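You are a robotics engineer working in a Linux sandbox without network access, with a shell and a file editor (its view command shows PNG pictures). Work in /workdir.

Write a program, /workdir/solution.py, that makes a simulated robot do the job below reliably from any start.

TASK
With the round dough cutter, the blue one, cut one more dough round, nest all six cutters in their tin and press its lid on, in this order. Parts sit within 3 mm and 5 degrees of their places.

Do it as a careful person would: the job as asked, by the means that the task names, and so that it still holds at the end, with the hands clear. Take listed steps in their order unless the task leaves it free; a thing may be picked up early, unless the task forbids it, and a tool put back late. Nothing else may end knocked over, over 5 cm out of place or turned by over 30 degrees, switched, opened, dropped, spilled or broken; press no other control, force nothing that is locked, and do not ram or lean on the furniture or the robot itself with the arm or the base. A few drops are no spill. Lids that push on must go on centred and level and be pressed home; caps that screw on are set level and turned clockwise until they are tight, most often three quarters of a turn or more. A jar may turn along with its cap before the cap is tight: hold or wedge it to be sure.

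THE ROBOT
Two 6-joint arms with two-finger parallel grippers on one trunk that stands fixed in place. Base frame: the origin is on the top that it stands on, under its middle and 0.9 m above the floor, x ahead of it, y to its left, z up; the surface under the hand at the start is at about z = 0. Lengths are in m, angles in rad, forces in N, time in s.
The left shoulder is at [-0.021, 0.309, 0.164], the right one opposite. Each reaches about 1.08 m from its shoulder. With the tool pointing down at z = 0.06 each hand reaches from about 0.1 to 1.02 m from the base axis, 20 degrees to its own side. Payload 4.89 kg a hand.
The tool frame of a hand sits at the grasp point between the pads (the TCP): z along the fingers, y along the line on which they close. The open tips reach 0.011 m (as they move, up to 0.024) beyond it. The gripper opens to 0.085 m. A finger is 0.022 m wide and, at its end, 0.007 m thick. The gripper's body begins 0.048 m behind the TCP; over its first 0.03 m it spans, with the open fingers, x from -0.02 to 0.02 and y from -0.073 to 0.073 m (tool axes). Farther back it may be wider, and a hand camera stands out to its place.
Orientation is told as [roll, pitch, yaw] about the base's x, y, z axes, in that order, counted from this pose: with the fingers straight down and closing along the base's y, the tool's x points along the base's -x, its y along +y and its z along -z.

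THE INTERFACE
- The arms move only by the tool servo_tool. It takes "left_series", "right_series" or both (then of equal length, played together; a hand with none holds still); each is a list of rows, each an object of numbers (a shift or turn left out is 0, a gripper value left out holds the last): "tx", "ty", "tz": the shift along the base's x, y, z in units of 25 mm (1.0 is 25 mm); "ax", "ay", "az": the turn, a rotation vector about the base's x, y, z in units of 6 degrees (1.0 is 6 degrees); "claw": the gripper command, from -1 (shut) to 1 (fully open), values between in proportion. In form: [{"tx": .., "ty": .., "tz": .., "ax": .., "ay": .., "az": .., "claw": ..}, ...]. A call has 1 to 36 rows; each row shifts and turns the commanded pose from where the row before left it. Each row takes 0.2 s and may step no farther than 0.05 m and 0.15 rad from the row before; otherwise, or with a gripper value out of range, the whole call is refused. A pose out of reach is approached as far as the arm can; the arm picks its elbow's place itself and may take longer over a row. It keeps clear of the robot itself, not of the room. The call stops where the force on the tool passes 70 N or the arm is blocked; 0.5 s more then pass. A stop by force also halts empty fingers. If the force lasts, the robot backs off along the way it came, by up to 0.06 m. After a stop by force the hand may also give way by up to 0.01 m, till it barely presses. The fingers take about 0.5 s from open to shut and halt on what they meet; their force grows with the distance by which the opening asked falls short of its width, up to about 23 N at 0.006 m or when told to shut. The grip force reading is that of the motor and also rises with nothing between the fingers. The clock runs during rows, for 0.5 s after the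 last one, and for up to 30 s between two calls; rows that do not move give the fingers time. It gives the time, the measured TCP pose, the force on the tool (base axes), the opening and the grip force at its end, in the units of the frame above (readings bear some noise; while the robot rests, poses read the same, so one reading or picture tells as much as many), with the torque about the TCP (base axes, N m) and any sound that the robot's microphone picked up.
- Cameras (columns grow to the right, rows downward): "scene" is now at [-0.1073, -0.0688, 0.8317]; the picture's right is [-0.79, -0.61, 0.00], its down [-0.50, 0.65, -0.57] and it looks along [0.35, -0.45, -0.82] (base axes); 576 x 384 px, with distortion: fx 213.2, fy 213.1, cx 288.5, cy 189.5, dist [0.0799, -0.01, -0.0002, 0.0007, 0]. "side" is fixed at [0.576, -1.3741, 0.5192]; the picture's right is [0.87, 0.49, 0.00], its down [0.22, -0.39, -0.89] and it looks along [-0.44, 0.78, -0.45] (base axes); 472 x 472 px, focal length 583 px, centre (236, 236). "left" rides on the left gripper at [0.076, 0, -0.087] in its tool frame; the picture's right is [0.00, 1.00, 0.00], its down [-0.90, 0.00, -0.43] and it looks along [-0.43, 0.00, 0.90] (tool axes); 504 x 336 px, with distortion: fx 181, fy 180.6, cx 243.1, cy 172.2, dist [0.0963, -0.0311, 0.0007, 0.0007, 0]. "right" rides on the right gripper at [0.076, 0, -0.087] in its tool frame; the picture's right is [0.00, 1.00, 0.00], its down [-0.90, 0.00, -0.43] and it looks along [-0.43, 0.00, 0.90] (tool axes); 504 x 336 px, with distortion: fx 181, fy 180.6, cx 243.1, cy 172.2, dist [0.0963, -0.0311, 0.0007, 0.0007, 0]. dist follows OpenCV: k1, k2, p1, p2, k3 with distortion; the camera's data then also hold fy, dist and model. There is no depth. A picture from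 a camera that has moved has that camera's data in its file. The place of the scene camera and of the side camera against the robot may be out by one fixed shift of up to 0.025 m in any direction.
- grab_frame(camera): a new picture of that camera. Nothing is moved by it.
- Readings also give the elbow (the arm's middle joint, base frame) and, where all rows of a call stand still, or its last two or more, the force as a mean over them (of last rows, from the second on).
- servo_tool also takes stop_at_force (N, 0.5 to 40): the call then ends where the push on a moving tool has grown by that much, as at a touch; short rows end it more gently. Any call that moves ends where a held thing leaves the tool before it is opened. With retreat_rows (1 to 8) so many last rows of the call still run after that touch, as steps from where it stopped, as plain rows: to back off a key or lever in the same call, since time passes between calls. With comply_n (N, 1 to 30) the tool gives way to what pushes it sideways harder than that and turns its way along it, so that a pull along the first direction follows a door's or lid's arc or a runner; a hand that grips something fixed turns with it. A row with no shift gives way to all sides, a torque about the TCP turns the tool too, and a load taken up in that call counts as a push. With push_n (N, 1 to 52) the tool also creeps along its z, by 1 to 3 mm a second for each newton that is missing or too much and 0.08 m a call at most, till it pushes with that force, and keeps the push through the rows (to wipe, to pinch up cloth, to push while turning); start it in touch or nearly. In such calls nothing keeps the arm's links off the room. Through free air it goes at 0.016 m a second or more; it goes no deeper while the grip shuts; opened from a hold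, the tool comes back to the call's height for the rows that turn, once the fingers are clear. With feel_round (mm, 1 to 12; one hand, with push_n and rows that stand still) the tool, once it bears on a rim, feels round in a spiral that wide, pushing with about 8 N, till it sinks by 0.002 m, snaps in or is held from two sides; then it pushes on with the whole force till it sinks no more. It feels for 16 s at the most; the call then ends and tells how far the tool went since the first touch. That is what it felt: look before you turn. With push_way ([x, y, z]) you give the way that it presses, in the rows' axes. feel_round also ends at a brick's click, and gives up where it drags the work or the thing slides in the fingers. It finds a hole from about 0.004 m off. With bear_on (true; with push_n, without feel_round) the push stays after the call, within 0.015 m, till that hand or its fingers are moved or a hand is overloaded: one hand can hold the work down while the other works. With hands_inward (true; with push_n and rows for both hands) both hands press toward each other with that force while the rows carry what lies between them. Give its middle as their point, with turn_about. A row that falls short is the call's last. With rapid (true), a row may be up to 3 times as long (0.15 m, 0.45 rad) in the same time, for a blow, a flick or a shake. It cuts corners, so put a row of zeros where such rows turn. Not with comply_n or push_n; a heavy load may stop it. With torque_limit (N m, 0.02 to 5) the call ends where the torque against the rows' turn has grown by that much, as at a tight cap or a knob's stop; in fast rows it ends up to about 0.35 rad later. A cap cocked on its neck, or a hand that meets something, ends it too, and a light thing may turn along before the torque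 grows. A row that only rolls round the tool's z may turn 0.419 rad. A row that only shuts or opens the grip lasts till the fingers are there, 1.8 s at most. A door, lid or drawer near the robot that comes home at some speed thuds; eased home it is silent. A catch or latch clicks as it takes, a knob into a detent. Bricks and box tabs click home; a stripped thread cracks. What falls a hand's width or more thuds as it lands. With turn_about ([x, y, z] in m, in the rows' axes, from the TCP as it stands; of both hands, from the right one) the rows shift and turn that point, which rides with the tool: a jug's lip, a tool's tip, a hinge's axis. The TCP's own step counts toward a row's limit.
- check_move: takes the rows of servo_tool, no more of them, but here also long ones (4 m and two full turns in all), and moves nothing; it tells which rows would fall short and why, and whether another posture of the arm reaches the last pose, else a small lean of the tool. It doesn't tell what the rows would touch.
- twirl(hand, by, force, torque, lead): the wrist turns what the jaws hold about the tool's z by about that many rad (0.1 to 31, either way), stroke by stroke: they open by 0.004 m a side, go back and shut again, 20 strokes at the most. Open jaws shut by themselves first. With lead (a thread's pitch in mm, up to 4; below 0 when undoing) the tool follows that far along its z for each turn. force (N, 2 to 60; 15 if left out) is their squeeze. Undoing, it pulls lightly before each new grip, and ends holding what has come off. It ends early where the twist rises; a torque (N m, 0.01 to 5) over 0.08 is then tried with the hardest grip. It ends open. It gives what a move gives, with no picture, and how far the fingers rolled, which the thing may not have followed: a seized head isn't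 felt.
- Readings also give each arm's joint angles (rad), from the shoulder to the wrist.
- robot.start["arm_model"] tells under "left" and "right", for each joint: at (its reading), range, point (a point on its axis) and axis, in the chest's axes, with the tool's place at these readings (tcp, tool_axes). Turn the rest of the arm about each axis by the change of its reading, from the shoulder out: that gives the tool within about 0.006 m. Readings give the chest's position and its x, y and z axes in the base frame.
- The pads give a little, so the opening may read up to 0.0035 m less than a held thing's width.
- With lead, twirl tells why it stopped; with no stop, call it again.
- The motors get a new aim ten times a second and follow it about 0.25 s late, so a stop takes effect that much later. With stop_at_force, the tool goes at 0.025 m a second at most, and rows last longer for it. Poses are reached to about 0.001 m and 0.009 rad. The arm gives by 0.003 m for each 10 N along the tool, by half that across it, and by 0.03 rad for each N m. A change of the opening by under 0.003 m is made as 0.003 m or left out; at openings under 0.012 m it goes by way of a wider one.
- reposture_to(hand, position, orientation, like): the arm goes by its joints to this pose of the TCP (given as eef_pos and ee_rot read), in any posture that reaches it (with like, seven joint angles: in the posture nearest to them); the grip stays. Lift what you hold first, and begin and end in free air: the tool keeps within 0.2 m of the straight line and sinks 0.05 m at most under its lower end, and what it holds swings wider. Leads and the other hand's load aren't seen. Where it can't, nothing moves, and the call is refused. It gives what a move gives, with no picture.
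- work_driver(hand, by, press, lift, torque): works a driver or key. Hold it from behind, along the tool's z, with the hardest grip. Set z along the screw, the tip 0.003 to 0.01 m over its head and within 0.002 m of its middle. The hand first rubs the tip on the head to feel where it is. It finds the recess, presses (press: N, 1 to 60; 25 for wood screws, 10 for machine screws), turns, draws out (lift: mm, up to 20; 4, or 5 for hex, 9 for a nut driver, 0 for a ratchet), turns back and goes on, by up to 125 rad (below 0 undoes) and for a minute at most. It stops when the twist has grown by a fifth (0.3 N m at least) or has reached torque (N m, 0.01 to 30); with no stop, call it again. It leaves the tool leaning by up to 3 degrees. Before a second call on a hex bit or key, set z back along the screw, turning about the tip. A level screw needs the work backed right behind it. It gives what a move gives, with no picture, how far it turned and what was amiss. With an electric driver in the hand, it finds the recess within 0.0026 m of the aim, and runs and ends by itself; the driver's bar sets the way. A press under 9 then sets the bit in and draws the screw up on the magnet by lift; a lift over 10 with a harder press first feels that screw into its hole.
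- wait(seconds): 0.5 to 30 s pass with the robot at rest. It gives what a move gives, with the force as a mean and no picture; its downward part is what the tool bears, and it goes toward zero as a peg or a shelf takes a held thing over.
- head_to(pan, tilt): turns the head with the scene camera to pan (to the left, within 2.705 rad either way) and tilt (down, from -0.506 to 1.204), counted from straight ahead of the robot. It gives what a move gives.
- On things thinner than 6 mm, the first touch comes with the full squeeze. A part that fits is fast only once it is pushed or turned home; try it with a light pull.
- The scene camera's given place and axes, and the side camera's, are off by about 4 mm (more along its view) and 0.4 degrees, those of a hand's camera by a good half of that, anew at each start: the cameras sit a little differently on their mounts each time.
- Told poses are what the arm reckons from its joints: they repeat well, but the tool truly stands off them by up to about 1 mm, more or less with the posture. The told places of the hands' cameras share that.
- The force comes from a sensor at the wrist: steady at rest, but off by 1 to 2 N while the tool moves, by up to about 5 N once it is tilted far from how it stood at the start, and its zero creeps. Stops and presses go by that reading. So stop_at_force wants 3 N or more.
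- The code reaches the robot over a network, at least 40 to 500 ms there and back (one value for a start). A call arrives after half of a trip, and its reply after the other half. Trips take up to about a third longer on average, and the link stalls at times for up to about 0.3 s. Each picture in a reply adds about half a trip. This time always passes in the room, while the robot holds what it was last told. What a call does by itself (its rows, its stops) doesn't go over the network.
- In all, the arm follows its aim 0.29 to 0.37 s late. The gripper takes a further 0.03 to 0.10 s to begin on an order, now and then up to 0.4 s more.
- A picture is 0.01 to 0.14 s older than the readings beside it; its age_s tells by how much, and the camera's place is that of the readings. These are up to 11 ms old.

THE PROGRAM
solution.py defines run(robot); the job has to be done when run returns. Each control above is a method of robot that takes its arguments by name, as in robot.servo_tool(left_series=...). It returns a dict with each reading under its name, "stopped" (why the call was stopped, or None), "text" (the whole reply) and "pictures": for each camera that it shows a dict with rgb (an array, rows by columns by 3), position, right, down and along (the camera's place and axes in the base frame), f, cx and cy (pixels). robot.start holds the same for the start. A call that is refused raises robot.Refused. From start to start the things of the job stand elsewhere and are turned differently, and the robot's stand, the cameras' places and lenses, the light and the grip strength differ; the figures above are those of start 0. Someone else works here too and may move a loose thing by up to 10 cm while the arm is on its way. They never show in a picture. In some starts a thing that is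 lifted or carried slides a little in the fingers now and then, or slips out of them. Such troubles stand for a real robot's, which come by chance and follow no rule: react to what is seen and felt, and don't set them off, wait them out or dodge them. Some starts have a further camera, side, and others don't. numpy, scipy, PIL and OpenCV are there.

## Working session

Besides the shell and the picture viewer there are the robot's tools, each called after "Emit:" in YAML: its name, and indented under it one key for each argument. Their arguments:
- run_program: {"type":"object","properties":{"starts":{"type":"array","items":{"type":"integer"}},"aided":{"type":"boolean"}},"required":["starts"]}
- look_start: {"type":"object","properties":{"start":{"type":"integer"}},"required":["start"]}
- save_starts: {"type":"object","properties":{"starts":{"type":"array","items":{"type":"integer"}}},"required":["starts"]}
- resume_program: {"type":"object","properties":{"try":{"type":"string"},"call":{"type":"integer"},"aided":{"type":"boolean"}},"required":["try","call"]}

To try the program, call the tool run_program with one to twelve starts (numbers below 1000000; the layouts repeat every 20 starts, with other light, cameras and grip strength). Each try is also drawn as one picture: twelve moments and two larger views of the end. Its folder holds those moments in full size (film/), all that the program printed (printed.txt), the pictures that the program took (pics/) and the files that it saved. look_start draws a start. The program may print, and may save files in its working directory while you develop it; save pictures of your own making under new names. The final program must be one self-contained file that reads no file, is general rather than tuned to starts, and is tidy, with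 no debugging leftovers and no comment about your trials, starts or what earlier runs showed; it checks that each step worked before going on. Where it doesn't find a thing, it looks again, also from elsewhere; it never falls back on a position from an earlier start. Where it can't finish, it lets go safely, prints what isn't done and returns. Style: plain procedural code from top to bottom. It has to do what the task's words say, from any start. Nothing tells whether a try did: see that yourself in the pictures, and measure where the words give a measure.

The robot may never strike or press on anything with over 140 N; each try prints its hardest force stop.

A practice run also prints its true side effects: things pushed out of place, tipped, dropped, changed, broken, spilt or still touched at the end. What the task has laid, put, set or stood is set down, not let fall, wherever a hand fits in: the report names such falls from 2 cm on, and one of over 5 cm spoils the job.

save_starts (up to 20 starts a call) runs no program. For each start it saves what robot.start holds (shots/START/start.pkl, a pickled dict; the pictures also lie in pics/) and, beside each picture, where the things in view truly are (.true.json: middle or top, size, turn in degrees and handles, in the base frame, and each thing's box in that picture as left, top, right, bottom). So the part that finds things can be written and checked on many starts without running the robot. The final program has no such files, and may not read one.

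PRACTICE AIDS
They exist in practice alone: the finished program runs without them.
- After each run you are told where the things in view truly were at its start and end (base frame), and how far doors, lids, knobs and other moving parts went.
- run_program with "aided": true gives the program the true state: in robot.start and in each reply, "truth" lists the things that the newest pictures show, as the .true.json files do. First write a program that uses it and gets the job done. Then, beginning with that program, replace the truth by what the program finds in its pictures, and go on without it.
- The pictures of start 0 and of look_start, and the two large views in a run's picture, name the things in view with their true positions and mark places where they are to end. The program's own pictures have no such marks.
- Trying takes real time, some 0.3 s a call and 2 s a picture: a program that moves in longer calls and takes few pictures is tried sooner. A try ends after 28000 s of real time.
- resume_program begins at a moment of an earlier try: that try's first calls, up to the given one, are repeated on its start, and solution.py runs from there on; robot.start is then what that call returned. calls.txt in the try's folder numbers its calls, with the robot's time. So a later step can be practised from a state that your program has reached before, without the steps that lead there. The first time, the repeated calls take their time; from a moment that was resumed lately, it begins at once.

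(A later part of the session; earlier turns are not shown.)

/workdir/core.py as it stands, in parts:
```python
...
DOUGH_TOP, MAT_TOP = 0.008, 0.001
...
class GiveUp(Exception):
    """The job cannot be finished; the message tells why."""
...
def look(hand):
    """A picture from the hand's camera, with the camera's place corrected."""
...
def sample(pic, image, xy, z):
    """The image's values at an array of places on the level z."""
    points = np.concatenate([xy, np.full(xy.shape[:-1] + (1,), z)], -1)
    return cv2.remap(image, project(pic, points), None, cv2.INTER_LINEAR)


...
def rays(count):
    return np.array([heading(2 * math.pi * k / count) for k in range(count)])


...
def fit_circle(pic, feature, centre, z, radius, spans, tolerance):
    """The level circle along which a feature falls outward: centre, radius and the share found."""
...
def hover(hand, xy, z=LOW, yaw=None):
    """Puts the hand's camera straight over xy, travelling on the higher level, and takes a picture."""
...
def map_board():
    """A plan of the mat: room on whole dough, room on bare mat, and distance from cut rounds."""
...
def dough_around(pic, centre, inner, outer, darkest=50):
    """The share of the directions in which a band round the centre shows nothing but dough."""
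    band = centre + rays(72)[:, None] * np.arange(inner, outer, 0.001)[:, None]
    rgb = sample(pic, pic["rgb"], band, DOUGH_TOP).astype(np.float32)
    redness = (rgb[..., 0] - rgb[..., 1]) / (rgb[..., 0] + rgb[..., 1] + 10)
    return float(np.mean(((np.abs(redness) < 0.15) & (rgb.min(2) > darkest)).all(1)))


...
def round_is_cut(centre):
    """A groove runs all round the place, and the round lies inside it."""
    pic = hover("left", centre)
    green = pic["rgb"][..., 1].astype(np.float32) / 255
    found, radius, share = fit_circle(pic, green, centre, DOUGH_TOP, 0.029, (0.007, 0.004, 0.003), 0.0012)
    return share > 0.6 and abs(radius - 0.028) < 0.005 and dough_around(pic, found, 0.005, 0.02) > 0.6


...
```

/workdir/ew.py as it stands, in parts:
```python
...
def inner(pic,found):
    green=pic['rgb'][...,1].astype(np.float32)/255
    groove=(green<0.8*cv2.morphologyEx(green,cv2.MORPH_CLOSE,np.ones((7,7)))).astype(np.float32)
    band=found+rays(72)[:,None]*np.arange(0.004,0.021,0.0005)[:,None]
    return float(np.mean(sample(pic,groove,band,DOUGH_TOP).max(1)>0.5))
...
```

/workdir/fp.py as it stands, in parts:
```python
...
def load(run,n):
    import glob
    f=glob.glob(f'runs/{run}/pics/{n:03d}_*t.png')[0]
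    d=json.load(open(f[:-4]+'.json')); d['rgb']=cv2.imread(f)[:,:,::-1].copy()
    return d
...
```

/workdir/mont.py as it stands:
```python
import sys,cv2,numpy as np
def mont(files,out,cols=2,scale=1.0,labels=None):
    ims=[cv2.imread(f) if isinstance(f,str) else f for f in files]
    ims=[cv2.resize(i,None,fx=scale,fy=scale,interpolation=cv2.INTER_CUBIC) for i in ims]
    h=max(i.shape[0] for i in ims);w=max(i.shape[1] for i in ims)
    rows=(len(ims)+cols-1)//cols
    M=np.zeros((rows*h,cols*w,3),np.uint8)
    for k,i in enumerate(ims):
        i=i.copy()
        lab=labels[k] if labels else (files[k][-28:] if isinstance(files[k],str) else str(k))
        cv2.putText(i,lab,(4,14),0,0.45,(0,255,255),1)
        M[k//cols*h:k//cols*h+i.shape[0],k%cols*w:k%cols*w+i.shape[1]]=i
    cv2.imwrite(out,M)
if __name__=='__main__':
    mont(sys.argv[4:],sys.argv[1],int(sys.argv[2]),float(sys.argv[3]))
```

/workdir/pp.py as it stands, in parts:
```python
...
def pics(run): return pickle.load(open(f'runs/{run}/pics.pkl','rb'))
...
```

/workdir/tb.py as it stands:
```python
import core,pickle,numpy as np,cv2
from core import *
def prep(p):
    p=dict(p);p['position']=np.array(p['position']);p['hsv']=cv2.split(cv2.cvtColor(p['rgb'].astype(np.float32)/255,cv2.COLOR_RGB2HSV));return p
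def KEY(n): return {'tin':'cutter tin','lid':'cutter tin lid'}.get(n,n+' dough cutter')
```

```bash
cd /workdir && sed -n 520,960p core.py
```

```text
    return np.array([*centre, foot + 0.033]), side - math.pi, -50 * DEG


def take_slanted(centre, foot, side):
    rise("left", 0.12)
    go("left", *slanted(centre, 0.09, side), FULLY_OPEN)
    if go("left", *slanted(centre, foot + 0.05, side)) and shows(look("left"), "round", centre, foot + HEIGHT / 2):
        if feel("left", *slanted(centre, foot, side)) < 0.003:
            grip("left", 0)
            if holds("left", 0.060):
                return True
    leave_slanted()
    return False


def stand_slanted(centre, foot, board):
    """Carries the blue cutter just clear of the dough and stands it down; tells if it got there."""
    side = side_for(board, centre)
    rise("left", 0.06)
    if holds("left", 0.060):
        go("left", *slanted(centre, 0.027, side), pace=0.025)
    arrived = holds("left", 0.060)
    if arrived:
        feel("left", *slanted(centre, foot, side), force=4)
    now.places["round"] = pose("left")[0][:2]
    leave_slanted()
    return arrived


def leave_slanted():
    grip("left", FULLY_OPEN)
    rise("left", 0.12)


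def finger_pose(centre, side, back, z):
    """A pose of the open right hand; with back = 0, its near finger is over the blue cutter."""
    return np.array([*(centre - (0.054 + back) * heading(side)), z]), side - 90 * DEG, 0


def finger_in(centre, side):
    """Lowers one right finger through the blue cutter to just over the dough."""
    go("right", *finger_pose(centre, side, 0.06, 0.27), FULLY_OPEN, tolerance=0.01)
    go("right", *finger_pose(centre, side, 0.046, 0.066))
    return (feel("right", *finger_pose(centre, side, 0, 0.066), force=5) < 0.003
            and feel("right", *finger_pose(centre, side, 0, 0.0215), force=5) < 0.004)


def finger_out(centre, side):
    rise("right", 0.071)
    go("right", *finger_pose(centre, side, 0.066, 0.08))
    rise("right", 0.27)
    park("right")


def press_through():
    """Presses the held cutter slowly down until the mat stops it; tells if it sank into the dough."""
    start = pose("left")[0][2]
    for force in (10, 22):
        play("left", [row((0, 0, -0.0007))] * 25, stop_at_force=force)
        depth = start - pose("left")[0][2]
        if depth > DOUGH_TOP - MAT_TOP - 0.0007:
            break
    return depth > 0.004


def draw_out(centre, side):
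    """Draws the cutter up past the finger; it goes down again until the round is seen to stay behind."""
    in_sight = centre + 0.01 * heading(side)  # the part of the round that shows in the cutter's shade
    for attempt in range(4):
        if attempt > 0:
            feel("left", *slanted(centre, DOUGH_TOP + 0.004, side), force=4)
        if attempt > 1:  # only as a last resort, for it may cut into the round
            press_through()
        play("left", [row((0, 0, 0.005))] * 4)
        feel("left", *slanted(centre, 0.032, side), force=5)
        if not holds("left", 0.060) or dough_around(look("left"), in_sight, 0.002, 0.011, darkest=25) > 0.97:
            break
    go("left", *slanted(centre, 0.025, side), pace=0.008)


def free_dough(board):
    """A place with whole dough far round it, for the sheet may creep under the cutter."""
    return best_cell(board, 10 * np.minimum(board.room, 0.06) - np.linalg.norm(board.xy - (0.2, 0), axis=-1))


def free_mat(board):
    """A place on bare mat that the right hand reaches well."""
    distance = np.linalg.norm(board.xy - BASE["right"], axis=-1)
    astray = np.linalg.norm(board.xy - BASE["right"] - 0.28 * heading(-17 * DEG), axis=-1)
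    return best_cell(board, 5 * np.minimum(board.bare, 0.05) + 5 * np.minimum(distance, 0.26) - astray)


def round_is_cut(centre):
    """A groove runs all round the place, and the round lies inside it."""
    pic = hover("left", centre)
    green = pic["rgb"][..., 1].astype(np.float32) / 255
    found, radius, share = fit_circle(pic, green, centre, DOUGH_TOP, 0.029, (0.007, 0.004, 0.003), 0.0012)
    return share > 0.6 and abs(radius - 0.028) < 0.005 and dough_around(pic, found, 0.005, 0.02) > 0.6


def on_whole_dough(board, pic, centre):
    """Whether the blue cutter stands where a whole round can be cut."""
    return at(board, board.room, centre) > 0.042 or (
        dough_around(pic, centre, 0.0372, 0.039) > 0.95 and dough_around(pic, centre, 0.002, 0.02) > 0.95)


def cut_round():
    """The left hand presses the cutter; a right finger keeps the round down as it is drawn out."""
    park("right")
    board, cut_at, through = map_board(), None, False
    for _ in range(10):
        centre = find("left", "round")
        if centre is None:
            break
        in_groove = cut_at is not None and np.linalg.norm(centre - cut_at) < 0.008
        on_dough = not in_groove and dough_around(now.picture, centre, 0.004, 0.016) > 0.5
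        in_place = cut_at is None and on_whole_dough(board, now.picture, centre)
        if in_place and calibrate_camera("left", "round", -90 * DEG):
            centre = now.places["round"]
        side = side_for(board, centre)
        if not take_slanted(centre, DOUGH_TOP if on_dough or in_place else MAT_TOP, side):
            continue
        if in_place:
            cut_at, through = centre, press_through()
        elif cut_at is None:
            stand_slanted(free_dough(board), DOUGH_TOP, board)
            continue
        if in_place or in_groove:
            ready = finger_in(centre, side) and holds("left", 0.060)
            if ready:
                draw_out(centre, side)
            finger_out(centre, side)
            if not ready:
                leave_slanted()
                continue
        if not stand_slanted(free_mat(board), MAT_TOP, board):
            continue
        if round_is_cut(cut_at):
            return
        if through:
            break
        board, cut_at = map_board(), None
    if not through:
        raise GiveUp("the blue cutter could not be found or pressed through the dough")
    now.doubts.append("the cutter went through the dough, but the round was not seen lying there")


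# ---------------------------------------------------------------- nesting

def wall_offset(name):
    """How far from its middle a cutter is gripped: the two widest are pinched by their wall."""
    return CUTTERS[name].r - 0.0043 if 2 * CUTTERS[name].r > FULLY_OPEN else 0.0


def cutter_pose(name, centre, tips, yaw, lean):
    """The right hand's pose on a cutter at this centre, with the fingertips at this height."""
    point = centre + wall_offset(name) * heading(yaw + 90 * DEG)
    return tcp_for(point, tips, yaw, lean, CUTTERS[name].held), yaw, lean


def tin_yaw(name):
    azimuth, _ = polar("right", now.places["tin"])
    return azimuth - 90 * DEG if wall_offset(name) else view_yaw("right", now.places["tin"])


def grasp_yaws(name, centre):
    """Yaws at which the hand reaches the cutter, those with room for the fingers first."""
    azimuth, _ = polar("right", centre)
    radii = {"tin": TIN_R, "lid": LID_R, **{other: cutter.r for other, cutter in CUTTERS.items()}}
    others = [(place, radii[other]) for other, place in now.places.items() if other != name and other not in now.nested]
    choices = []
    for degrees in (-90, -60, -120, -30, 0, -150, 30, 60, 90):
        yaw = azimuth + degrees * DEG
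        across = heading(yaw + 90 * DEG)
        fingers = [centre + sign * (CUTTERS[name].r + 0.014) * across for sign in ((1,) if wall_offset(name) else (1, -1))]
        room = min(np.linalg.norm(finger - place) - radius for finger in fingers for place, radius in others)
        reached = polar("right", centre + wall_offset(name) * across)[1] > 0.26 or (degrees == 0 and not wall_offset(name))
        choices.append((not reached, -min(room, 0.024), len(choices), yaw))
    return [choice[-1] for choice in sorted(choices)]


def take_cutter(name, centre, foot, yaw, lean, spare):
    """Grips a cutter, coming down with the fingers this much wider than it; tells if it is held."""
    cutter = CUTTERS[name]
    opening = 0.02 if wall_offset(name) else min(FULLY_OPEN, 2 * cutter.r + spare)
    if go("right", *cutter_pose(name, centre, 0.052, yaw, lean), opening, tolerance=0.0007):
        if feel("right", *cutter_pose(name, centre, foot + cutter.hold, yaw, lean)) < 0.003:
            grip("right", 0)
            if holds("right", cutter.held):
                return True
            grip("right", opening)
    rise("right", 0.078)
    return False


def let_go():
    """Opens only a little, for the next cutter is near, and leaves straight up."""
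    grip("right", max(0.0125, width("right") + 0.006))
    rise("right", 0.078)


def lower_into_tin(name, aim, yaw, lean):
    """Lowers the held cutter to its place; tells whether nothing was in its way."""
    tips = CUTTERS[name].release + (0.011 * math.sin(lean) if CUTTERS[name].release > HEIGHT else 0)
    return feel("right", *cutter_pose(name, aim, tips, yaw, lean), force=5) < 0.010


def tin_is_there():
    pic = look("right")
    centre, _, share = fit_circle(pic, whiteness(pic), now.places["tin"], TIN_TOP, TIN_R, (0.004, 0.003), 0.001)
    return share > 0.3 and np.linalg.norm(centre - now.places["tin"]) < 0.005


def trim():
    """Against the error with which the cutters that were gripped across have landed so far."""
    return -np.sum(now.landing_errors, 0) / (len(now.landing_errors) + 1) + np.zeros(2)


def carry(held, lifted, over):
    """Lifts what the right hand holds and takes it across; tells if it is still in the fingers."""
    go("right", *lifted, pace=0.02)
    if holds("right", held):
        go("right", *over, pace=0.03, tolerance=0.0007)
    return holds("right", held)


def put_in_tin(name, centre, attempt):
    """Fetches a cutter that stands outside the tin; tells whether it was let go at its place."""
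    cutter, pic = CUTTERS[name], now.picture
    for other in now.places:
        if other not in (name, "tin", *now.nested):
            found, score = spot(pic, other, centre, 0.16)
            if score > 0.7:
                now.places[other] = found
    foot = DOUGH_TOP if name == "round" and dough_around(pic, centre, 0.039, 0.043) > 0.5 else 0.0
    aim, yaw = now.places["tin"] + trim(), grasp_yaws(name, centre)[attempt % 3]
    lean = 0.0 if wall_offset(name) else lean_for(centre, aim)
    if not take_cutter(name, centre, foot, yaw, lean, 0.014):
        return False
    lifted = cutter_pose(name, centre, CARRY + cutter.hold, yaw, lean)
    over = cutter_pose(name, aim, CARRY + cutter.hold, tin_yaw(name), lean)
    if carry(cutter.held, lifted, over):
        if tin_is_there() and lower_into_tin(name, aim, tin_yaw(name), lean):
            now.places[name] = aim
            let_go()
            return True
        if carry(cutter.held, over, lifted):
            feel("right", *cutter_pose(name, centre, foot + cutter.hold, yaw, lean), force=4)
            let_go()
            return False
    now.places[name] = pose("right")[0][:2]
    rise("right", HIGH)
    return False


def shift_from_inside(name, offset, aim):
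    """Opens the fingers gently inside one of the two widest cutters and moves it to the aim."""
    yaw, lean, opening = view_yaw("right", aim), lean_for(aim), 2 * CUTTERS[name].r - 0.029
    tips, narrow = aim - 0.015 * math.tan(lean) * heading(yaw), opening - 0.018
    if go("right", tcp_for(tips + offset, 0.052, yaw, lean, narrow), yaw, lean, narrow, tolerance=0.0007):
        if feel("right", tcp_for(tips + offset, 0.027, yaw, lean, opening), yaw, lean) < 0.003:
            play("right", [row(opening=step) for step in np.linspace(narrow, opening, 5)] + [row()] * 2)
            go("right", tcp_for(tips, 0.027, yaw, lean, opening), yaw, lean, tolerance=0.0007)
            grip("right", narrow)
    rise("right", 0.078)


def shift_from_outside(name, offset, aim):
    """Takes one of the two smallest cutters again inside the tin and stands it at the aim."""
    yaw, lean = view_yaw("right", aim), lean_for(aim, aim + offset)
    if take_cutter(name, aim + offset, TIN_FLOOR, yaw, lean, 0.006):
        go("right", *cutter_pose(name, aim, CUTTERS[name].release + 0.003, yaw, lean), pace=0.01, tolerance=0.0007)
        lower_into_tin(name, aim, yaw, lean)
        let_go()


def shift_from_above(name, offset, aim):
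    """Sets both fingertips on the rim of a cutter that has no room beside it, and slides it."""
    yaw, lean, opening = view_yaw("right", aim), lean_for(aim), 2 * CUTTERS[name].r - 0.0175
    stroke = -offset * (1 + 0.0006 / np.linalg.norm(offset))  # the pads give a little before it follows
    if go("right", tcp_for(aim - stroke / 2, 0.046, yaw, lean, opening), yaw, lean, opening, tolerance=0.0007):
        if feel("right", tcp_for(aim - stroke / 2, 0.035, yaw, lean, opening), yaw, lean, force=3) < 0.007:
            play("right", [row((*stroke / 2, 0))] * 2 + [row()] * 2, push_n=3, push_way=[0, 0, -1])
    rise("right", 0.078)


def inspect_tin():
    """Measures the tin anew, which leaves a picture of it from above."""
    if find("right", "tin") is None:
        raise GiveUp("the tin was not found")


def offset_in_tin(name):
    return nest_offset(now.picture, name, now.places["tin"])


def get_into_tin(name):
    """Fetches a cutter until it stands in the tin; returns how far it is seen to be off the middle."""
    for attempt in range(8):
        centre = find("right", name)
        if centre is None:
            break
        placed = put_in_tin(name, centre, attempt)
        inspect_tin()
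        offset = offset_in_tin(name)
        if offset is not None:
            if placed and not wall_offset(name) and np.linalg.norm(offset) < 0.004:
                now.landing_errors.append(offset - trim())
            return offset
        if placed:  # it was felt to go in; check_nest looks for it once more
            return np.zeros(2)
    raise GiveUp(f"the {name} cutter could not be found or put into the tin")


def centre_in_tin(name, offset, shift, tolerance):
    """Shifts a cutter to the tin's middle; each time it aims against the error that was left."""
    bias = trim()
    for _ in range(4):
        if np.linalg.norm(offset) < tolerance:
            break
        shift(name, offset, now.places["tin"] + bias)
        inspect_tin()
        offset = offset_in_tin(name)
        if offset is None:
            offset = get_into_tin(name)
        elif np.linalg.norm(offset) < 0.003:
            bias = bias - 0.6 * offset


def nest(name):
    shift = shift_from_inside if wall_offset(name) else shift_from_outside if name in ("tiny", "small") else shift_from_above
    centre_in_tin(name, get_into_tin(name), shift, 0.0015)
    now.nested.append(name)


def check_nest():
    """Sets right a cutter that a later one has pushed aside, then checks all six."""
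    for name in CUTTERS:
        offset = offset_in_tin(name)
        if offset is not None and name != "giant":
            centre_in_tin(name, offset, shift_from_above, 0.0023)
    for name in CUTTERS:
        offset = offset_in_tin(name)
        if offset is None or np.linalg.norm(offset) > 0.003:
            now.doubts.append(f"the {name} cutter was not seen within 3 mm of the tin's middle")


# ---------------------------------------------------------------- the lid

def knob_pose(centre, foot, yaw, lean):
    return tcp_for(centre, foot + 0.017, yaw, lean, KNOB_WIDTH), yaw, lean


def take_lid(centre, yaw, lean):
    if go("right", *knob_pose(centre, 0.038, yaw, lean), 0.05, tolerance=0.0007):
        if feel("right", *knob_pose(centre, 0, yaw, lean)) < 0.003:
            grip("right", 0)
            if holds("right", KNOB_WIDTH):
                return True
            grip("right", 0.05)
    rise("right", 0.078)
    return False


def heard_snap():
    return any(line.startswith("heard") and "snap" in line for line in now.reply["text"].splitlines())


def press_home():
    """Pushes harder and harder until the lid is heard to snap on."""
    for force in (12, 20, 28, 36, 44, 52):
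        play("right", [row()] * 8, push_n=force, push_way=[0, 0, -1])
        if heard_snap():
            return True
    return False


def put_lid_on(centre, leeway):
    """Fetches the lid and presses it home. If it does not sink over the rim, it is taken back."""
    aim = now.places["tin"] + trim()
    yaw, over_tin, lean = view_yaw("right", centre), view_yaw("right", aim), lean_for(centre, aim)
    if not take_lid(centre, yaw, lean):
        return False
    lifted, over = knob_pose(centre, CARRY, yaw, lean), knob_pose(aim, CARRY, over_tin, lean)
    snapped = False
    if carry(KNOB_WIDTH, lifted, over):
        short = feel("right", *knob_pose(aim, LID_SEAT - 0.01, over_tin, lean), force=5) - 0.01
        snapped = heard_snap() or (holds("right", KNOB_WIDTH) and -0.005 < short < leeway and press_home())
        if not snapped and carry(KNOB_WIDTH, over, lifted):
            feel("right", *knob_pose(centre, 0, yaw, lean), force=4)
    now.places["lid"] = pose("right")[0][:2]
    grip("right", 0.05)
    rise("right", 0.13)
    return snapped


def close_tin():
    for attempt in range(8):
        centre = find("right", "lid")
        if centre is None:
            break
        if put_lid_on(centre, 0.006 + 0.002 * min(attempt, 3)):
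            return
        inspect_tin()
    raise GiveUp("the lid could not be found or pressed home")


# ---------------------------------------------------------------- the job

def stand_clear():
    """Sets down whatever a hand still holds, and leaves both hands high over the counter."""
    for hand in BASE:
        if now.reply[hand + "_gripper_force"] > 8:
            place, turn = pose(hand)
            feel(hand, np.array([*place[:2], 0.03]), *turn.as_euler("ZYX")[:2], force=4)
            grip(hand, width(hand) + 0.01)
        rise(hand, 0.2)


def run(robot):
    now.robot, now.reply, now.camera_shift = robot, robot.start, {hand: np.zeros(3) for hand in BASE}
    now.places, now.nested, now.landing_errors, now.doubts = {}, [], [], []
    to_do = ["cut a round", *(f"nest the {name} cutter" for name in CUTTERS), "press the lid on"]
    try:
        cut_round()
        to_do.pop(0)
        park("left")
        survey()
        calibrate_right_camera()
        inspect_tin()
        for name in CUTTERS:
            nest(name)
            to_do.pop(0)
        check_nest()
        close_tin()
        print("Done: a round is cut, the six cutters are nested and the lid is on.")
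    except (GiveUp, robot.Refused) as reason:
        print(f"Stopped, for {reason}. Not done: {', '.join(to_do)}.")
    for doubt in now.doubts:
        print("In doubt:", doubt)
    stand_clear()
```

```bash
cd /workdir && cat mk.sh cuts.py odd.sh fin.py; ls runs | tail -30; ls
```

```text
#!/bin/bash
cd /workdir
(cat core.py; echo "_WRAP='go feel holds spot measure nest_offset fit_circle dough_around side_for take_slanted stand_slanted on_whole_dough examine find shows put_lid_on check_nest carry finger_in press_through round_is_cut take_cutter tin_is_there put_in_tin shift_from_inside shift_from_outside shift_from_above nest calibrate_camera take_lid press_home'.split()"; cat dbg.py; [ -n "$1" ] && cat $1) > solution.py
python3 -c "import ast;ast.parse(open('solution.py').read())"
import sys,glob,cv2
from mont import mont
ims=[];lab=[]
for r in sorted(glob.glob('runs/%s*'%sys.argv[1])):
    f=sorted(glob.glob(r+'/pics/*left.png')+glob.glob(r+'/pics/*left.jpg'))
    im=cv2.imread(f[-1]); ims.append(im[30:240,130:370].copy()); lab.append(r.split('start')[1])
mont(ims,'v/a.png',5 if len(ims)<=10 else 6,1.0,lab)
#!/bin/bash
# irregular events of runs
for r in "$@"; do echo "== $r"; grep -E "\-> False|examine.*None|find.*None|left the tool|shift_from|nest_offset.*None|heard|blocked" runs/$r/log.txt | grep -v "heard: snap" | cut -c1-130; done
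# true offsets (mm) of each cutter at the last nest picture, and measured ones
import sys,glob,os
from tb import *
from pp import pics
N=list(CUTTERS)
for f in sorted(glob.glob('runs/%s*/pics.pkl'%sys.argv[1])):
    run=os.path.basename(os.path.dirname(f)); T={};best=None
    for k,p in enumerate(pics(run),1):
        T.update({t['name']:t for t in p['truth'] or []})
        if 'cutter tin' not in T or not all(KEY(n) in T for n in N): continue
        c=np.array(T['cutter tin']['centre'][:2])
        if all(np.linalg.norm(np.array(T[KEY(n)]['centre'])-[*c,0.021])<0.012 for n in N) and np.linalg.norm(np.array(p['pic']['position'][:2])-c)<0.012:
            pic=prep(p['pic']); pic['position']=pic['position']+Rot.from_euler('xyz',p['last']['right_ee_rot']).apply(p['shift'])
            now.nested=N; t=measure(pic,'tin',c)
            m={n:nest_offset(pic,n,t) for n in N}
            print(run,' '.join('%s %.1f/%s'%(n[0],np.linalg.norm(np.array(T[KEY(n)]['centre'][:2])-c)*1e3,'-' if m[n] is None else '%.1f'%(np.linalg.norm(m[n])*1e3)) for n in N)); break
069_start484
070_start425
070_start467
070_start474
070_start481
070_start483
070_start486
071_start500
071_start501
071_start502
071_start503
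071_start504
071_start505
071_start506
071_start507
071_start508
071_start509
072_start510
072_start511
072_start512
072_start513
072_start514
072_start515
072_start516
072_start517
072_start518
072_start519
073_start512
074_start441
075_start467
core.py
core_v1.py
core_v2.py
core_v3.py
core_v4.py
core_v5.py
core_v6.py
creep.py
cstat.py
cutlog.py
cutprobe.py
cuts.py
d408.py
dbg.py
ed.py
ee.py
ee2.py
em.py
en.py
en2.py
en3.py
en4.py
en5.pkl
en5.py
en6.pkl
en6.py
en7.py
en8.py
es.py
es2.py
et.py
ev.py
ew.py
expics.pkl
fin.py
fp.py
gm.py
hk.py
lib0.py
lib1.py
lib2.py
mk.sh
mke.py
mkn.py
mont.py
mv.py
mv2.py
my.py
nestpics.pkl
nu.py
odd.sh
ov.py
pics
pk.py
pp.py
probe.py
probe_cuts.py
probe_many.py
rows.py
runs
setup_probe.py
shots
shw.py
solution.py
srch.py
st.py
st2.py
start0
supics.pkl
t1.py
t2.py
t3.py
t4.py
tb.py
tr.py
truth.py
tv.py
tv2.py
tv3.py
tv4.py
v
variants.py
vis.py
x1.py
```

```bash
cd /workdir && for t in 0.85 0.88 0.92; do sed "s/green<0.8\*/green<$t*/" ew.py > ew_t.py; echo $t; python3 ew_t.py; done; python3 cuts.py 072
```

```text
0.85
104
[(0.15, '072_start512', np.float64(0.0267), 0.83), (0.03, '069_start474', np.float64(0.0278), 0.61), (0.0, '072_start519', np.float64(0.0259), 1.0), (0.0, '072_start518', np.float64(0.0262), 1.0), (0.0, '072_start517', np.float64(0.0266), 1.0), (0.0, '072_start516', np.float64(0.0269), 1.0), (0.0, '072_start515', np.float64(0.0263), 1.0), (0.0, '072_start514', np.float64(0.0265), 1.0), (0.0, '072_start513', np.float64(0.0267), 1.0), (0.0, '072_start511', np.float64(0.0258), 1.0)]
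0.88
104
[(0.17, '072_start512', np.float64(0.0267), 0.83), (0.03, '069_start474', np.float64(0.0278), 0.61), (0.03, '052_start318', np.float64(0.0248), 0.51), (0.0, '072_start519', np.float64(0.0259), 1.0), (0.0, '072_start518', np.float64(0.0262), 1.0), (0.0, '072_start517', np.float64(0.0266), 1.0), (0.0, '072_start516', np.float64(0.0269), 1.0), (0.0, '072_start515', np.float64(0.0263), 1.0), (0.0, '072_start514', np.float64(0.0265), 1.0), (0.0, '072_start513', np.float64(0.0267), 1.0)]
0.92
104
[(0.58, '052_start318', np.float64(0.0248), 0.51), (0.18, '072_start512', np.float64(0.0267), 0.83), (0.03, '069_start474', np.float64(0.0278), 0.61), (0.0, '072_start519', np.float64(0.0259), 1.0), (0.0, '072_start518', np.float64(0.0262), 1.0), (0.0, '072_start517', np.float64(0.0266), 1.0), (0.0, '072_start516', np.float64(0.0269), 1.0), (0.0, '072_start515', np.float64(0.0263), 1.0), (0.0, '072_start514', np.float64(0.0265), 1.0), (0.0, '072_start513', np.float64(0.0267), 1.0)]
```

View /workdir/v/a.png

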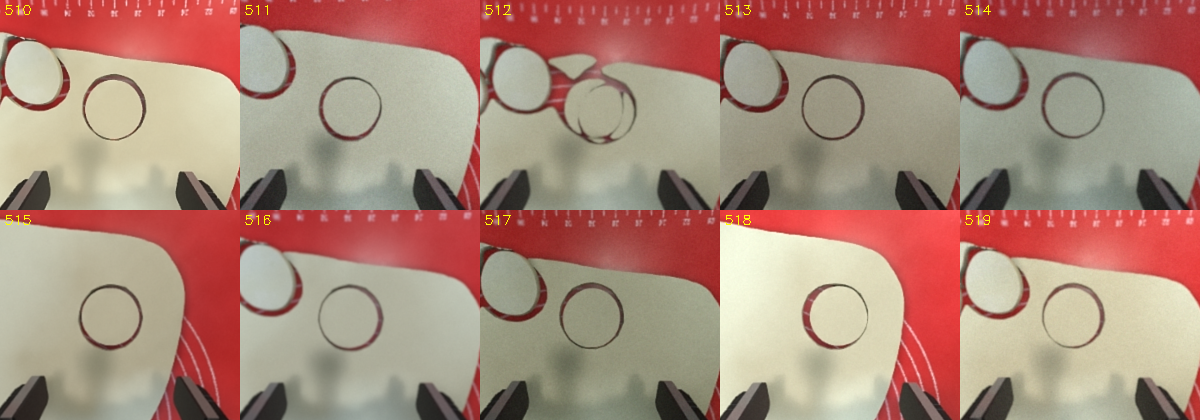

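```bash
cd /workdir && python3 - <<'E'
s=open('core.py').read()
old=s[s.index('def round_is_cut(centre):'):s.index('def on_whole_dough')]
new='''def inspect_round(centre):
    """Whether dough lies at the place with a groove all round it, and whether no groove runs across it."""
    pic = hover("left", centre)
    green = pic["rgb"][..., 1].astype(np.float32) / 255
    found, radius, share = fit_circle(pic, green, centre, DOUGH_TOP, 0.029, (0.007, 0.004, 0.003), 0.0012)
    cut = share > 0.6 and abs(radius - 0.028) < 0.005 and dough_around(pic, found, 0.005, 0.02) > 0.6
    groove = (green < 0.85 * cv2.morphologyEx(green, cv2.MORPH_CLOSE, np.ones((7, 7)))).astype(np.float32)
    inside = found + rays(72)[:, None] * np.arange(0.004, 0.021, 0.0005)[:, None]
    return cut, np.mean(sample(pic, groove, inside, DOUGH_TOP).max(1) > 0.5) < 0.08


'''
s=s.replace(old,new)
old2='''        if round_is_cut(cut_at):
            return
        if through:
            break
        board, cut_at = map_board(), None
'''
new2='''        cut, whole = inspect_round(cut_at)
        if cut and whole:
            return
        if through and not cut:
            break
        board, cut_at, through = map_board(), None, False
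'''
assert old2 in s
s=s.replace(old2,new2)
s=s.replace('raise GiveUp("the blue cutter could not be found or pressed through the dough")','raise GiveUp("the blue cutter could not be found, or did not cut a whole round")')
open('core.py','w').write(s)
E
sed -i 's/round_is_cut/inspect_round/' mk.sh
python3 -m pyflakes core.py 2>&1 | head; grep -n "left" runs/072_start512/calls.txt | tail -14 | cut -c1-160; cat dbg.py | head -60
```

```text
python3.13: No module named pyflakes
# ======== practice wrapper
import pickle as _pk, sys as _sys, traceback as _tb
_run = run
_G = SimpleNamespace(n=0, truth={}, pics=[], log=[], calls=0)
def _log(*a): _G.log.append('[%d c%d p%d] ' % (now.reply['clock'], _G.calls, _G.n) + ' '.join(str(x) for x in a))
def _fmt(x):
    if isinstance(x, np.ndarray): return str(np.round(x, 4).tolist())
    if isinstance(x, float): return '%.4f' % x
    if isinstance(x, tuple): return '(' + ','.join(_fmt(i) for i in x) + ')'
    if isinstance(x, (dict, SimpleNamespace)): return '.'
    return str(x)
def _wrap(name):
    f = globals()[name]
    def g(*a, **k):
        r = f(*a, **k)
        extra = ''
        if name in ('measure', 'nest_offset') and r is not None:
            key = {'tin': 'cutter tin', 'lid': 'cutter tin lid'}.get(a[1], a[1] + ' dough cutter')
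            if key in _G.truth:
                t = np.array(_G.truth[key]['centre'][:2])
                if name == 'nest_offset': t = t - _G.truth['cutter tin']['centre'][:2]
                extra = 'err %s' % ((r - t) * 1e3).round(1).tolist()
        if name in ('feel',): extra = 'F %s z %s' % (now.reply[a[0] + '_force'], now.reply[a[0] + '_eef_pos'][2])
        if name in ('holds',): extra = 'w %s' % width(a[0])
        if name == 'go' and r: return r
        _log(name, *[_fmt(x) for x in a if not isinstance(x, (dict, SimpleNamespace, tuple)) and np.ndim(x) < 2], '->', _fmt(r), extra)
        return r
    globals()[name] = g
for _n in _WRAP:
    if _n in globals(): _wrap(_n)
class _Proxy:
    def __init__(s, r): s.r = r; s.start = r.start; s.Refused = r.Refused
    def __getattr__(s, k):
        f = getattr(s.r, k)
        def g(**kw):
            r = f(**kw); _G.calls += 1
            if r.get('truth'): _G.truth.update({t['name']: t for t in r['truth']})
            if k == 'grab_frame':
                _G.n += 1
                _G.pics.append(dict(pic=r['pictures'][kw['camera']], truth=r.get('truth'), cam=kw['camera'], shift=now.camera_shift[kw['camera']], call=_G.calls,
                                    last={a: b for a, b in now.reply.items() if a not in ('pictures', 'truth', 'arm_model')}))
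            else:
                if r.get('stopped'): _log('STOP', r['stopped'][:110])
                for l in r['text'].split('\n'):
                    if l.startswith('heard'): _log(l)
            return r
        return g
def run(robot):
    try:
        _run(_Proxy(robot))
    except Exception:
        print(_tb.format_exc()[-400:])
    finally:
        _pk.dump(_G.pics, open('pics.pkl', 'wb')); open('log.txt', 'w').write('\n'.join(_G.log) + '\n')
```

```bash
cd /workdir && head -90 runs/072_start512/calls.txt | cut -c1-150
```

```text
1 5.2 s servo_tool
2 6.1 s servo_tool
3 8.6 s servo_tool
4 8.7 s grab_frame
5 10.4 s servo_tool
6 12.6 s servo_tool
7 12.7 s grab_frame
8 12.8 s grab_frame
9 16.3 s servo_tool
10 16.4 s grab_frame
11 16.5 s grab_frame
12 19.9 s servo_tool
13 20.0 s grab_frame
14 20.2 s grab_frame
15 20.3 s check_move
16 21.7 s servo_tool
17 25.3 s servo_tool
18 26.2 s servo_tool
19 26.3 s grab_frame
20 29.1 s servo_tool
21 31.1 s servo_tool
22 35.3 s servo_tool
23 43.2 s servo_tool
24 44.2 s servo_tool
25 46.1 s servo_tool
26 48.7 s servo_tool
27 51.2 s servo_tool
28 52.8 s servo_tool
29 53.8 s servo_tool
30 53.8 s grab_frame
31 55.2 s servo_tool
32 57.7 s servo_tool
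33 63.5 s servo_tool
34 65.1 s servo_tool
35 66.2 s servo_tool
36 66.3 s grab_frame
37 67.7 s servo_tool
38 68.9 s servo_tool
39 71.6 s servo_tool
40 79.6 s servo_tool
41 79.7 s check_move
42 80.7 s servo_tool
43 84.0 s servo_tool
44 85.8 s servo_tool
45 87.2 s servo_tool
46 89.0 s servo_tool
47 92.9 s servo_tool
48 93.0 s grab_frame
49 94.4 s servo_tool
50 97.2 s servo_tool
51 100.5 s servo_tool
52 100.6 s grab_frame
53 103.5 s servo_tool
54 105.7 s servo_tool
55 105.7 s grab_frame
56 105.9 s grab_frame
57 111.9 s servo_tool
58 112.0 s grab_frame
59 112.1 s grab_frame
60 118.2 s servo_tool
61 118.2 s grab_frame
62 118.4 s grab_frame
63 123.0 s servo_tool
64 123.1 s grab_frame
65 123.2 s grab_frame
66 127.9 s servo_tool
67 127.9 s grab_frame
68 128.2 s grab_frame
69 129.8 s servo_tool
70 130.8 s servo_tool
71 132.7 s servo_tool
72 134.1 s servo_tool
73 135.6 s servo_tool
74 137.9 s servo_tool
75 138.9 s servo_tool
76 139.8 s servo_tool
77 139.9 s grab_frame
78 142.2 s servo_tool
79 143.6 s servo_tool
80 144.5 s servo_tool
81 147.9 s servo_tool
82 148.0 s grab_frame
83 148.1 s grab_frame
84 152.0 s servo_tool
85 152.1 s grab_frame
86 152.2 s grab_frame
87 154.2 s servo_tool
88 155.1 s servo_tool
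89 157.1 s servo_tool
90 158.5 s servo_tool
```

```bash
cd /workdir && cat > probe.py <<'E'

_cut_round = cut_round
def cut_round():
    c = np.array(look("left")["position"][:2])
    print("inspect", inspect_round(c))
    _cut_round()
    raise GiveUp("probe")
E
./mk.sh probe.py
```

```text
(no output)
```

Emit:
resume_program:
  try: "072_start512"
  call: 47

```text
start 512: the program ran to its end; ended at 213 s after 79 calls; force stops 0; side effects: none; picture: runs/076_start512/film.png
truly, at the start (base frame, m): round dough cutter middle [0.302, -0.182, 0.025], turned -83.0 degrees; dough sheet middle [0.389, -0.216, 0.004]; cutter tin middle [0.184, -0.627, 0.022], turned -87.0 degrees; giant dough cutter middle [0.024, -0.712, 0.017], turned 156.0 degrees; wide dough cutter middle [0.173, -0.764, 0.017], turned -91.0 degrees; large dough cutter middle [0.171, -0.874, 0.017], turned -178.0 degrees; small dough cutter middle [0.312, -0.653, 0.017], turned -92.0 degrees; tiny dough cutter middle [0.279, -0.811, 0.017], turned 171.0 degrees; cutter tin lid middle [0.008, -0.928, 0.019], turned 30.0 degrees; kitchen scale middle [0.32, -1.02, 0.009], turned -90.0 degrees; mug middle [0.51, -0.935, 0.048], turned -150.0 degrees; serving plate middle [0.45, -0.78, 0.01], turned -90.0 degrees; kitchen scale tare button middle [0.234, -1.075, 0.019], slid to -0.0 (shut 0.0, open 0.002); silicone baking mat middle [0.45, -0.2, 0.0], its own corners [[0.199, 0.15, 0.0], [0.198, -0.55, 0.0], [0.701, -0.55, 0.0], [0.702, 0.15, 0.0]], 99% lying open; sponge middle [0.515, -1.07, 0.016]; kettle switch middle [0.606, -0.982, 0.038], turned to -0.0 degrees (shut 0.0, open 14.0)
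truly, at the end (base frame, m): round dough cutter middle [0.407, -0.495, 0.018], turned -104.0 degrees; dough sheet middle [0.394, -0.212, 0.005]; cutter tin middle [0.184, -0.627, 0.022], turned -87.0 degrees; giant dough cutter middle [0.024, -0.712, 0.017], turned 156.0 degrees; wide dough cutter middle [0.173, -0.764, 0.017], turned -91.0 degrees; large dough cutter middle [0.171, -0.874, 0.017], turned -178.0 degrees; small dough cutter middle [0.312, -0.653, 0.017], turned -92.0 degrees; tiny dough cutter middle [0.279, -0.811, 0.017], turned 171.0 degrees; cutter tin lid middle [0.008, -0.928, 0.019], turned 30.0 degrees; silicone baking mat middle [0.452, -0.199, 0.0], its own corners [[0.203, 0.147, 0.0], [0.197, -0.542, 0.0], [0.7, -0.55, 0.0], [0.702, 0.15, 0.0]], 99% lying open; dough round middle [0.28, -0.247, 0.005]; dough round middle [0.288, -0.308, 0.005]; dough scrap middle [0.258, -0.288, 0.004]; artificial mandarin plant middle [0.565, -0.454, 0.119], turned -50.0 degrees; rolling pin middle [0.43, 0.24, 0.028], turned 2.0 degrees
truly, parts that move: kitchen scale tare button slides from 0 (shut) to 2 (open) mm: -0 at the start, -0 to -0 on the way, -0 at the end; kettle switch turns from 0 (shut) to 14 (open) degrees: -0 at the start, -0 to -0 on the way, -0 at the end
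inspect (True, np.False_)
Stopped, for probe. Not done: cut a round, nest the giant cutter, nest the wide cutter, nest the tiny cutter, nest the small cutter, nest the round cutter, nest the large cutter, press the lid on.
```

```bash
cd /workdir && cut -c1-140 runs/076_start512/log.txt | head -60; python3 - <<'E'
import pickle,cv2
from mont import mont
Q=pickle.load(open('runs/076_start512/pics.pkl','rb'))
ims=[p['pic']['rgb'][:,:,::-1].copy() for p in Q]
idx=[0,1,len(ims)-2,len(ims)-1]
mont([ims[i] for i in idx],'v/a.png',2,1.0,[str(i) for i in idx])
E
```

```text
[94 c3 p2] fit_circle [0.3016, -0.1845] 0.0080 0.0290 0.0012 -> ([0.3024, -0.1848],0.0267,0.8278) 
[94 c3 p2] dough_around [0.3024, -0.1848] 0.0050 0.0200 -> 1.0000 
[94 c3 p2] inspect_round [0.3016, -0.1845] -> (True,False) 
[99 c7 p3] spot round [0.36, -0.27] 0.3000 -> ([0.326, -0.498],0.9332) 
[104 c11 p3] go left [0.3769, -0.498, 0.29] 0.0000 0.2618 0.0850 -> False 
[107 c15 p3] go left [0.3769, -0.498, 0.075] 0.0000 0.2618 0.0850 -> False 
[107 c16 p4] spot round [0.326, -0.498] 0.1300 -> ([0.326, -0.498],0.9138) 
[107 c16 p4] fit_circle [0.326, -0.498] 0.0340 0.0291 0.0020 -> ([0.3263, -0.4941],0.0292,0.6167) 
[107 c16 p4] fit_circle [0.33, -0.498] 0.0340 0.0291 0.0020 -> ([0.3263, -0.494],0.0293,0.6278) 
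[107 c16 p4] fit_circle [0.328, -0.4945] 0.0340 0.0291 0.0020 -> ([0.3263, -0.4935],0.0295,0.6222) 
[107 c16 p4] fit_circle [0.324, -0.4945] 0.0340 0.0291 0.0020 -> ([0.3263, -0.4939],0.0293,0.6167) 
[107 c16 p4] fit_circle [0.322, -0.498] 0.0340 0.0291 0.0020 -> ([0.3263, -0.4943],0.0291,0.6278) 
[107 c16 p4] fit_circle [0.324, -0.5015] 0.0340 0.0291 0.0020 -> ([0.326, -0.4952],0.0286,0.6389) 
[107 c16 p4] fit_circle [0.328, -0.5015] 0.0340 0.0291 0.0020 -> ([0.3262, -0.4943],0.0291,0.6667) 
[107 c16 p4] measure round [0.326, -0.498] -> [0.3262, -0.4943] 
[107 c17 p5] fit_circle [0.3262, -0.4943] 0.0340 0.0291 0.0020 -> ([0.3263, -0.4921],0.0302,0.6222) 
[107 c17 p5] fit_circle [0.3302, -0.4943] 0.0340 0.0291 0.0020 -> ([0.3263, -0.4942],0.0292,0.6222) 
[107 c17 p5] fit_circle [0.3282, -0.4908] 0.0340 0.0291 0.0020 -> ([0.3264, -0.4894],0.0301,0.6500) 
[107 c17 p5] fit_circle [0.3242, -0.4908] 0.0340 0.0291 0.0020 -> ([0.3264, -0.4898],0.0303,0.6222) 
[107 c17 p5] fit_circle [0.3222, -0.4943] 0.0340 0.0291 0.0020 -> ([0.3263, -0.494],0.0292,0.6222) 
[107 c17 p5] fit_circle [0.3242, -0.4978] 0.0340 0.0291 0.0020 -> ([0.3263, -0.4939],0.0293,0.6278) 
[107 c17 p5] fit_circle [0.3282, -0.4978] 0.0340 0.0291 0.0020 -> ([0.3263, -0.494],0.0292,0.6222) 
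[107 c17 p5] measure round [0.3262, -0.4943] -> [0.3264, -0.4894] 
[112 c21 p5] go left [0.3771, -0.4943, 0.29] 0.0000 0.2618 0.0850 -> False 
[116 c25 p5] go left [0.3771, -0.4943, 0.075] 0.0000 0.2618 0.0850 -> False 
[116 c26 p6] spot round [0.3262, -0.4943] 0.1300 -> ([0.3262, -0.4963],0.9230) 
[116 c26 p6] fit_circle [0.3262, -0.4963] 0.0340 0.0291 0.0020 -> ([0.3263, -0.4928],0.0302,0.7389) 
[116 c26 p6] fit_circle [0.3302, -0.4963] 0.0340 0.0291 0.0020 -> ([0.3262, -0.493],0.0300,0.7556) 
[116 c26 p6] fit_circle [0.3282, -0.4928] 0.0340 0.0291 0.0020 -> ([0.3262, -0.4918],0.0306,0.6778) 
[116 c26 p6] fit_circle [0.3242, -0.4928] 0.0340 0.0291 0.0020 -> ([0.3265, -0.4918],0.0307,0.6611) 
[116 c26 p6] fit_circle [0.3222, -0.4963] 0.0340 0.0291 0.0020 -> ([0.3262, -0.4931],0.0300,0.7556) 
[116 c26 p6] fit_circle [0.3242, -0.4998] 0.0340 0.0291 0.0020 -> ([0.3261, -0.4942],0.0292,0.7333) 
[116 c26 p6] fit_circle [0.3282, -0.4998] 0.0340 0.0291 0.0020 -> ([0.326, -0.4942],0.0292,0.7389) 
[116 c26 p6] measure round [0.3262, -0.4963] -> [0.3262, -0.493] 
[116 c27 p7] fit_circle [0.3262, -0.493] 0.0340 0.0291 0.0020 -> ([0.3264, -0.4918],0.0307,0.6333) 
[116 c27 p7] fit_circle [0.3302, -0.493] 0.0340 0.0291 0.0020 -> ([0.3265, -0.492],0.0308,0.7167) 
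[116 c27 p7] fit_circle [0.3282, -0.4896] 0.0340 0.0291 0.0020 -> ([0.3265, -0.488],0.0288,0.6778) 
[116 c27 p7] fit_circle [0.3242, -0.4896] 0.0340 0.0291 0.0020 -> ([0.3265, -0.4881],0.0289,0.6778) 
[116 c27 p7] fit_circle [0.3222, -0.493] 0.0340 0.0291 0.0020 -> ([0.3264, -0.4926],0.0303,0.6944) 
[116 c27 p7] fit_circle [0.3242, -0.4965] 0.0340 0.0291 0.0020 -> ([0.3261, -0.4933],0.0298,0.7500) 
[116 c27 p7] fit_circle [0.3282, -0.4965] 0.0340 0.0291 0.0020 -> ([0.3261, -0.4931],0.0299,0.7500) 
[116 c27 p7] measure round [0.3262, -0.493] -> [0.3261, -0.4933] 
[116 c27 p7] examine left round [0.326, -0.498] -> [0.3262, -0.4932] 
[116 c27 p7] find left round -> [0.3262, -0.4932] 
[116 c27 p7] dough_around [0.3262, -0.4932] 0.0040 0.0160 -> 0.0000 
[116 c27 p7] dough_around [0.3262, -0.4932] 0.0372 0.0390 -> 0.0694 
[116 c27 p7] on_whole_dough [0.3262, -0.4932] -> False 
[116 c28 p7] side_for [0.3262, -0.4932] -> 1.5708 
[122 c32 p8] shows round [0.3262, -0.4932] 0.0180 -> True 
[125 c33 p8] feel left [0.3262, -0.4932, 0.034] -1.5708 -0.8727 -> 0.0004 F [-2.4, 2.3, 1.4] z 0.0339
[127 c34 p8] holds left 0.0600 -> True w 0.0605
[127 c34 p8] take_slanted [0.3262, -0.4932] 0.0010 1.5708 -> True 
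[127 c35 p8] side_for [0.374, -0.122] -> 1.5708 
[128 c36 p8] holds left 0.0600 -> True w 0.0605
[132 c37 p8] holds left 0.0600 -> True w 0.0605
[133 c38 p8] feel left [0.374, -0.122, 0.041] -1.5708 -0.8727 -> 0.0005 F [-3.1, 2.0, 1.7] z 0.0414
[136 c40 p8] stand_slanted [0.374, -0.122] 0.0080 -> True 
[140 c42 p9] spot round [0.3741, -0.1222] 0.1300 -> ([0.3741, -0.1282],0.9372) 
[140 c42 p9] fit_circle [0.3741, -0.1282] 0.0340 0.0291 0.0020 -> ([0.3743, -0.127],0.0292,1.0000) 
[140 c42 p9] fit_circle [0.3781, -0.1282] 0.0340 0.0291 0.0020 -> ([0.3743, -0.127],0.0292,1.0000) 
```

View /workdir/v/a.png

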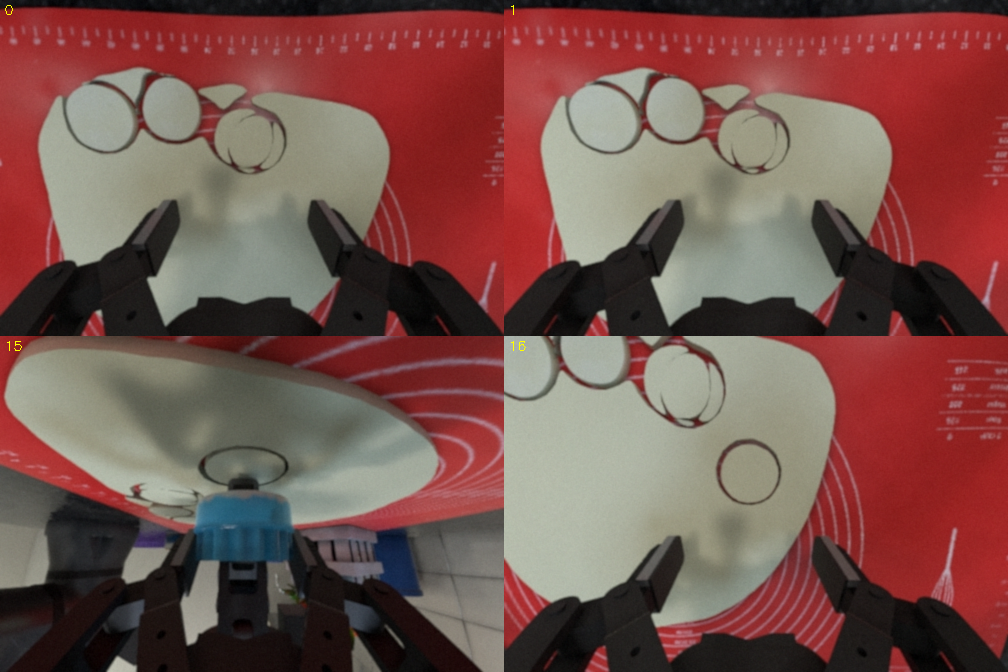

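```bash
cd /workdir && python3 - <<'E'
import ast,re,collections
s=open('core.py').read(); t=ast.parse(s)
loads=collections.Counter(n.id for n in ast.walk(t) if isinstance(n,ast.Name) and isinstance(n.ctx,ast.Load))
defs=[n.name for n in t.body if isinstance(n,(ast.FunctionDef,ast.ClassDef))]+[x.id for n in t.body if isinstance(n,ast.Assign) for x in ast.walk(n) if isinstance(x,ast.Name) and isinstance(x.ctx,ast.Store)]
print('unused top',[d for d in defs if not loads[d]])
for f in t.body:
    if isinstance(f,ast.FunctionDef):
        st={x.id for x in ast.walk(f) if isinstance(x,ast.Name) and isinstance(x.ctx,ast.Store)}|{a.arg for a in f.args.args}
        ld={x.id for x in ast.walk(f) if isinstance(x,ast.Name) and isinstance(x.ctx,ast.Load)}
        if st-ld-{'_'}: print(f.name,st-ld)
print(max(map(len,s.split('\n'))), re.findall(r'open\(|pickle|truth|start \d',s))
E
cp core.py core_v7.py; cp core.py solution.py; md5sum solution.py
```

```text
unused top ['run']
129 []
97b472c0dd4977641d5cf7cae6e12b05  solution.py
```

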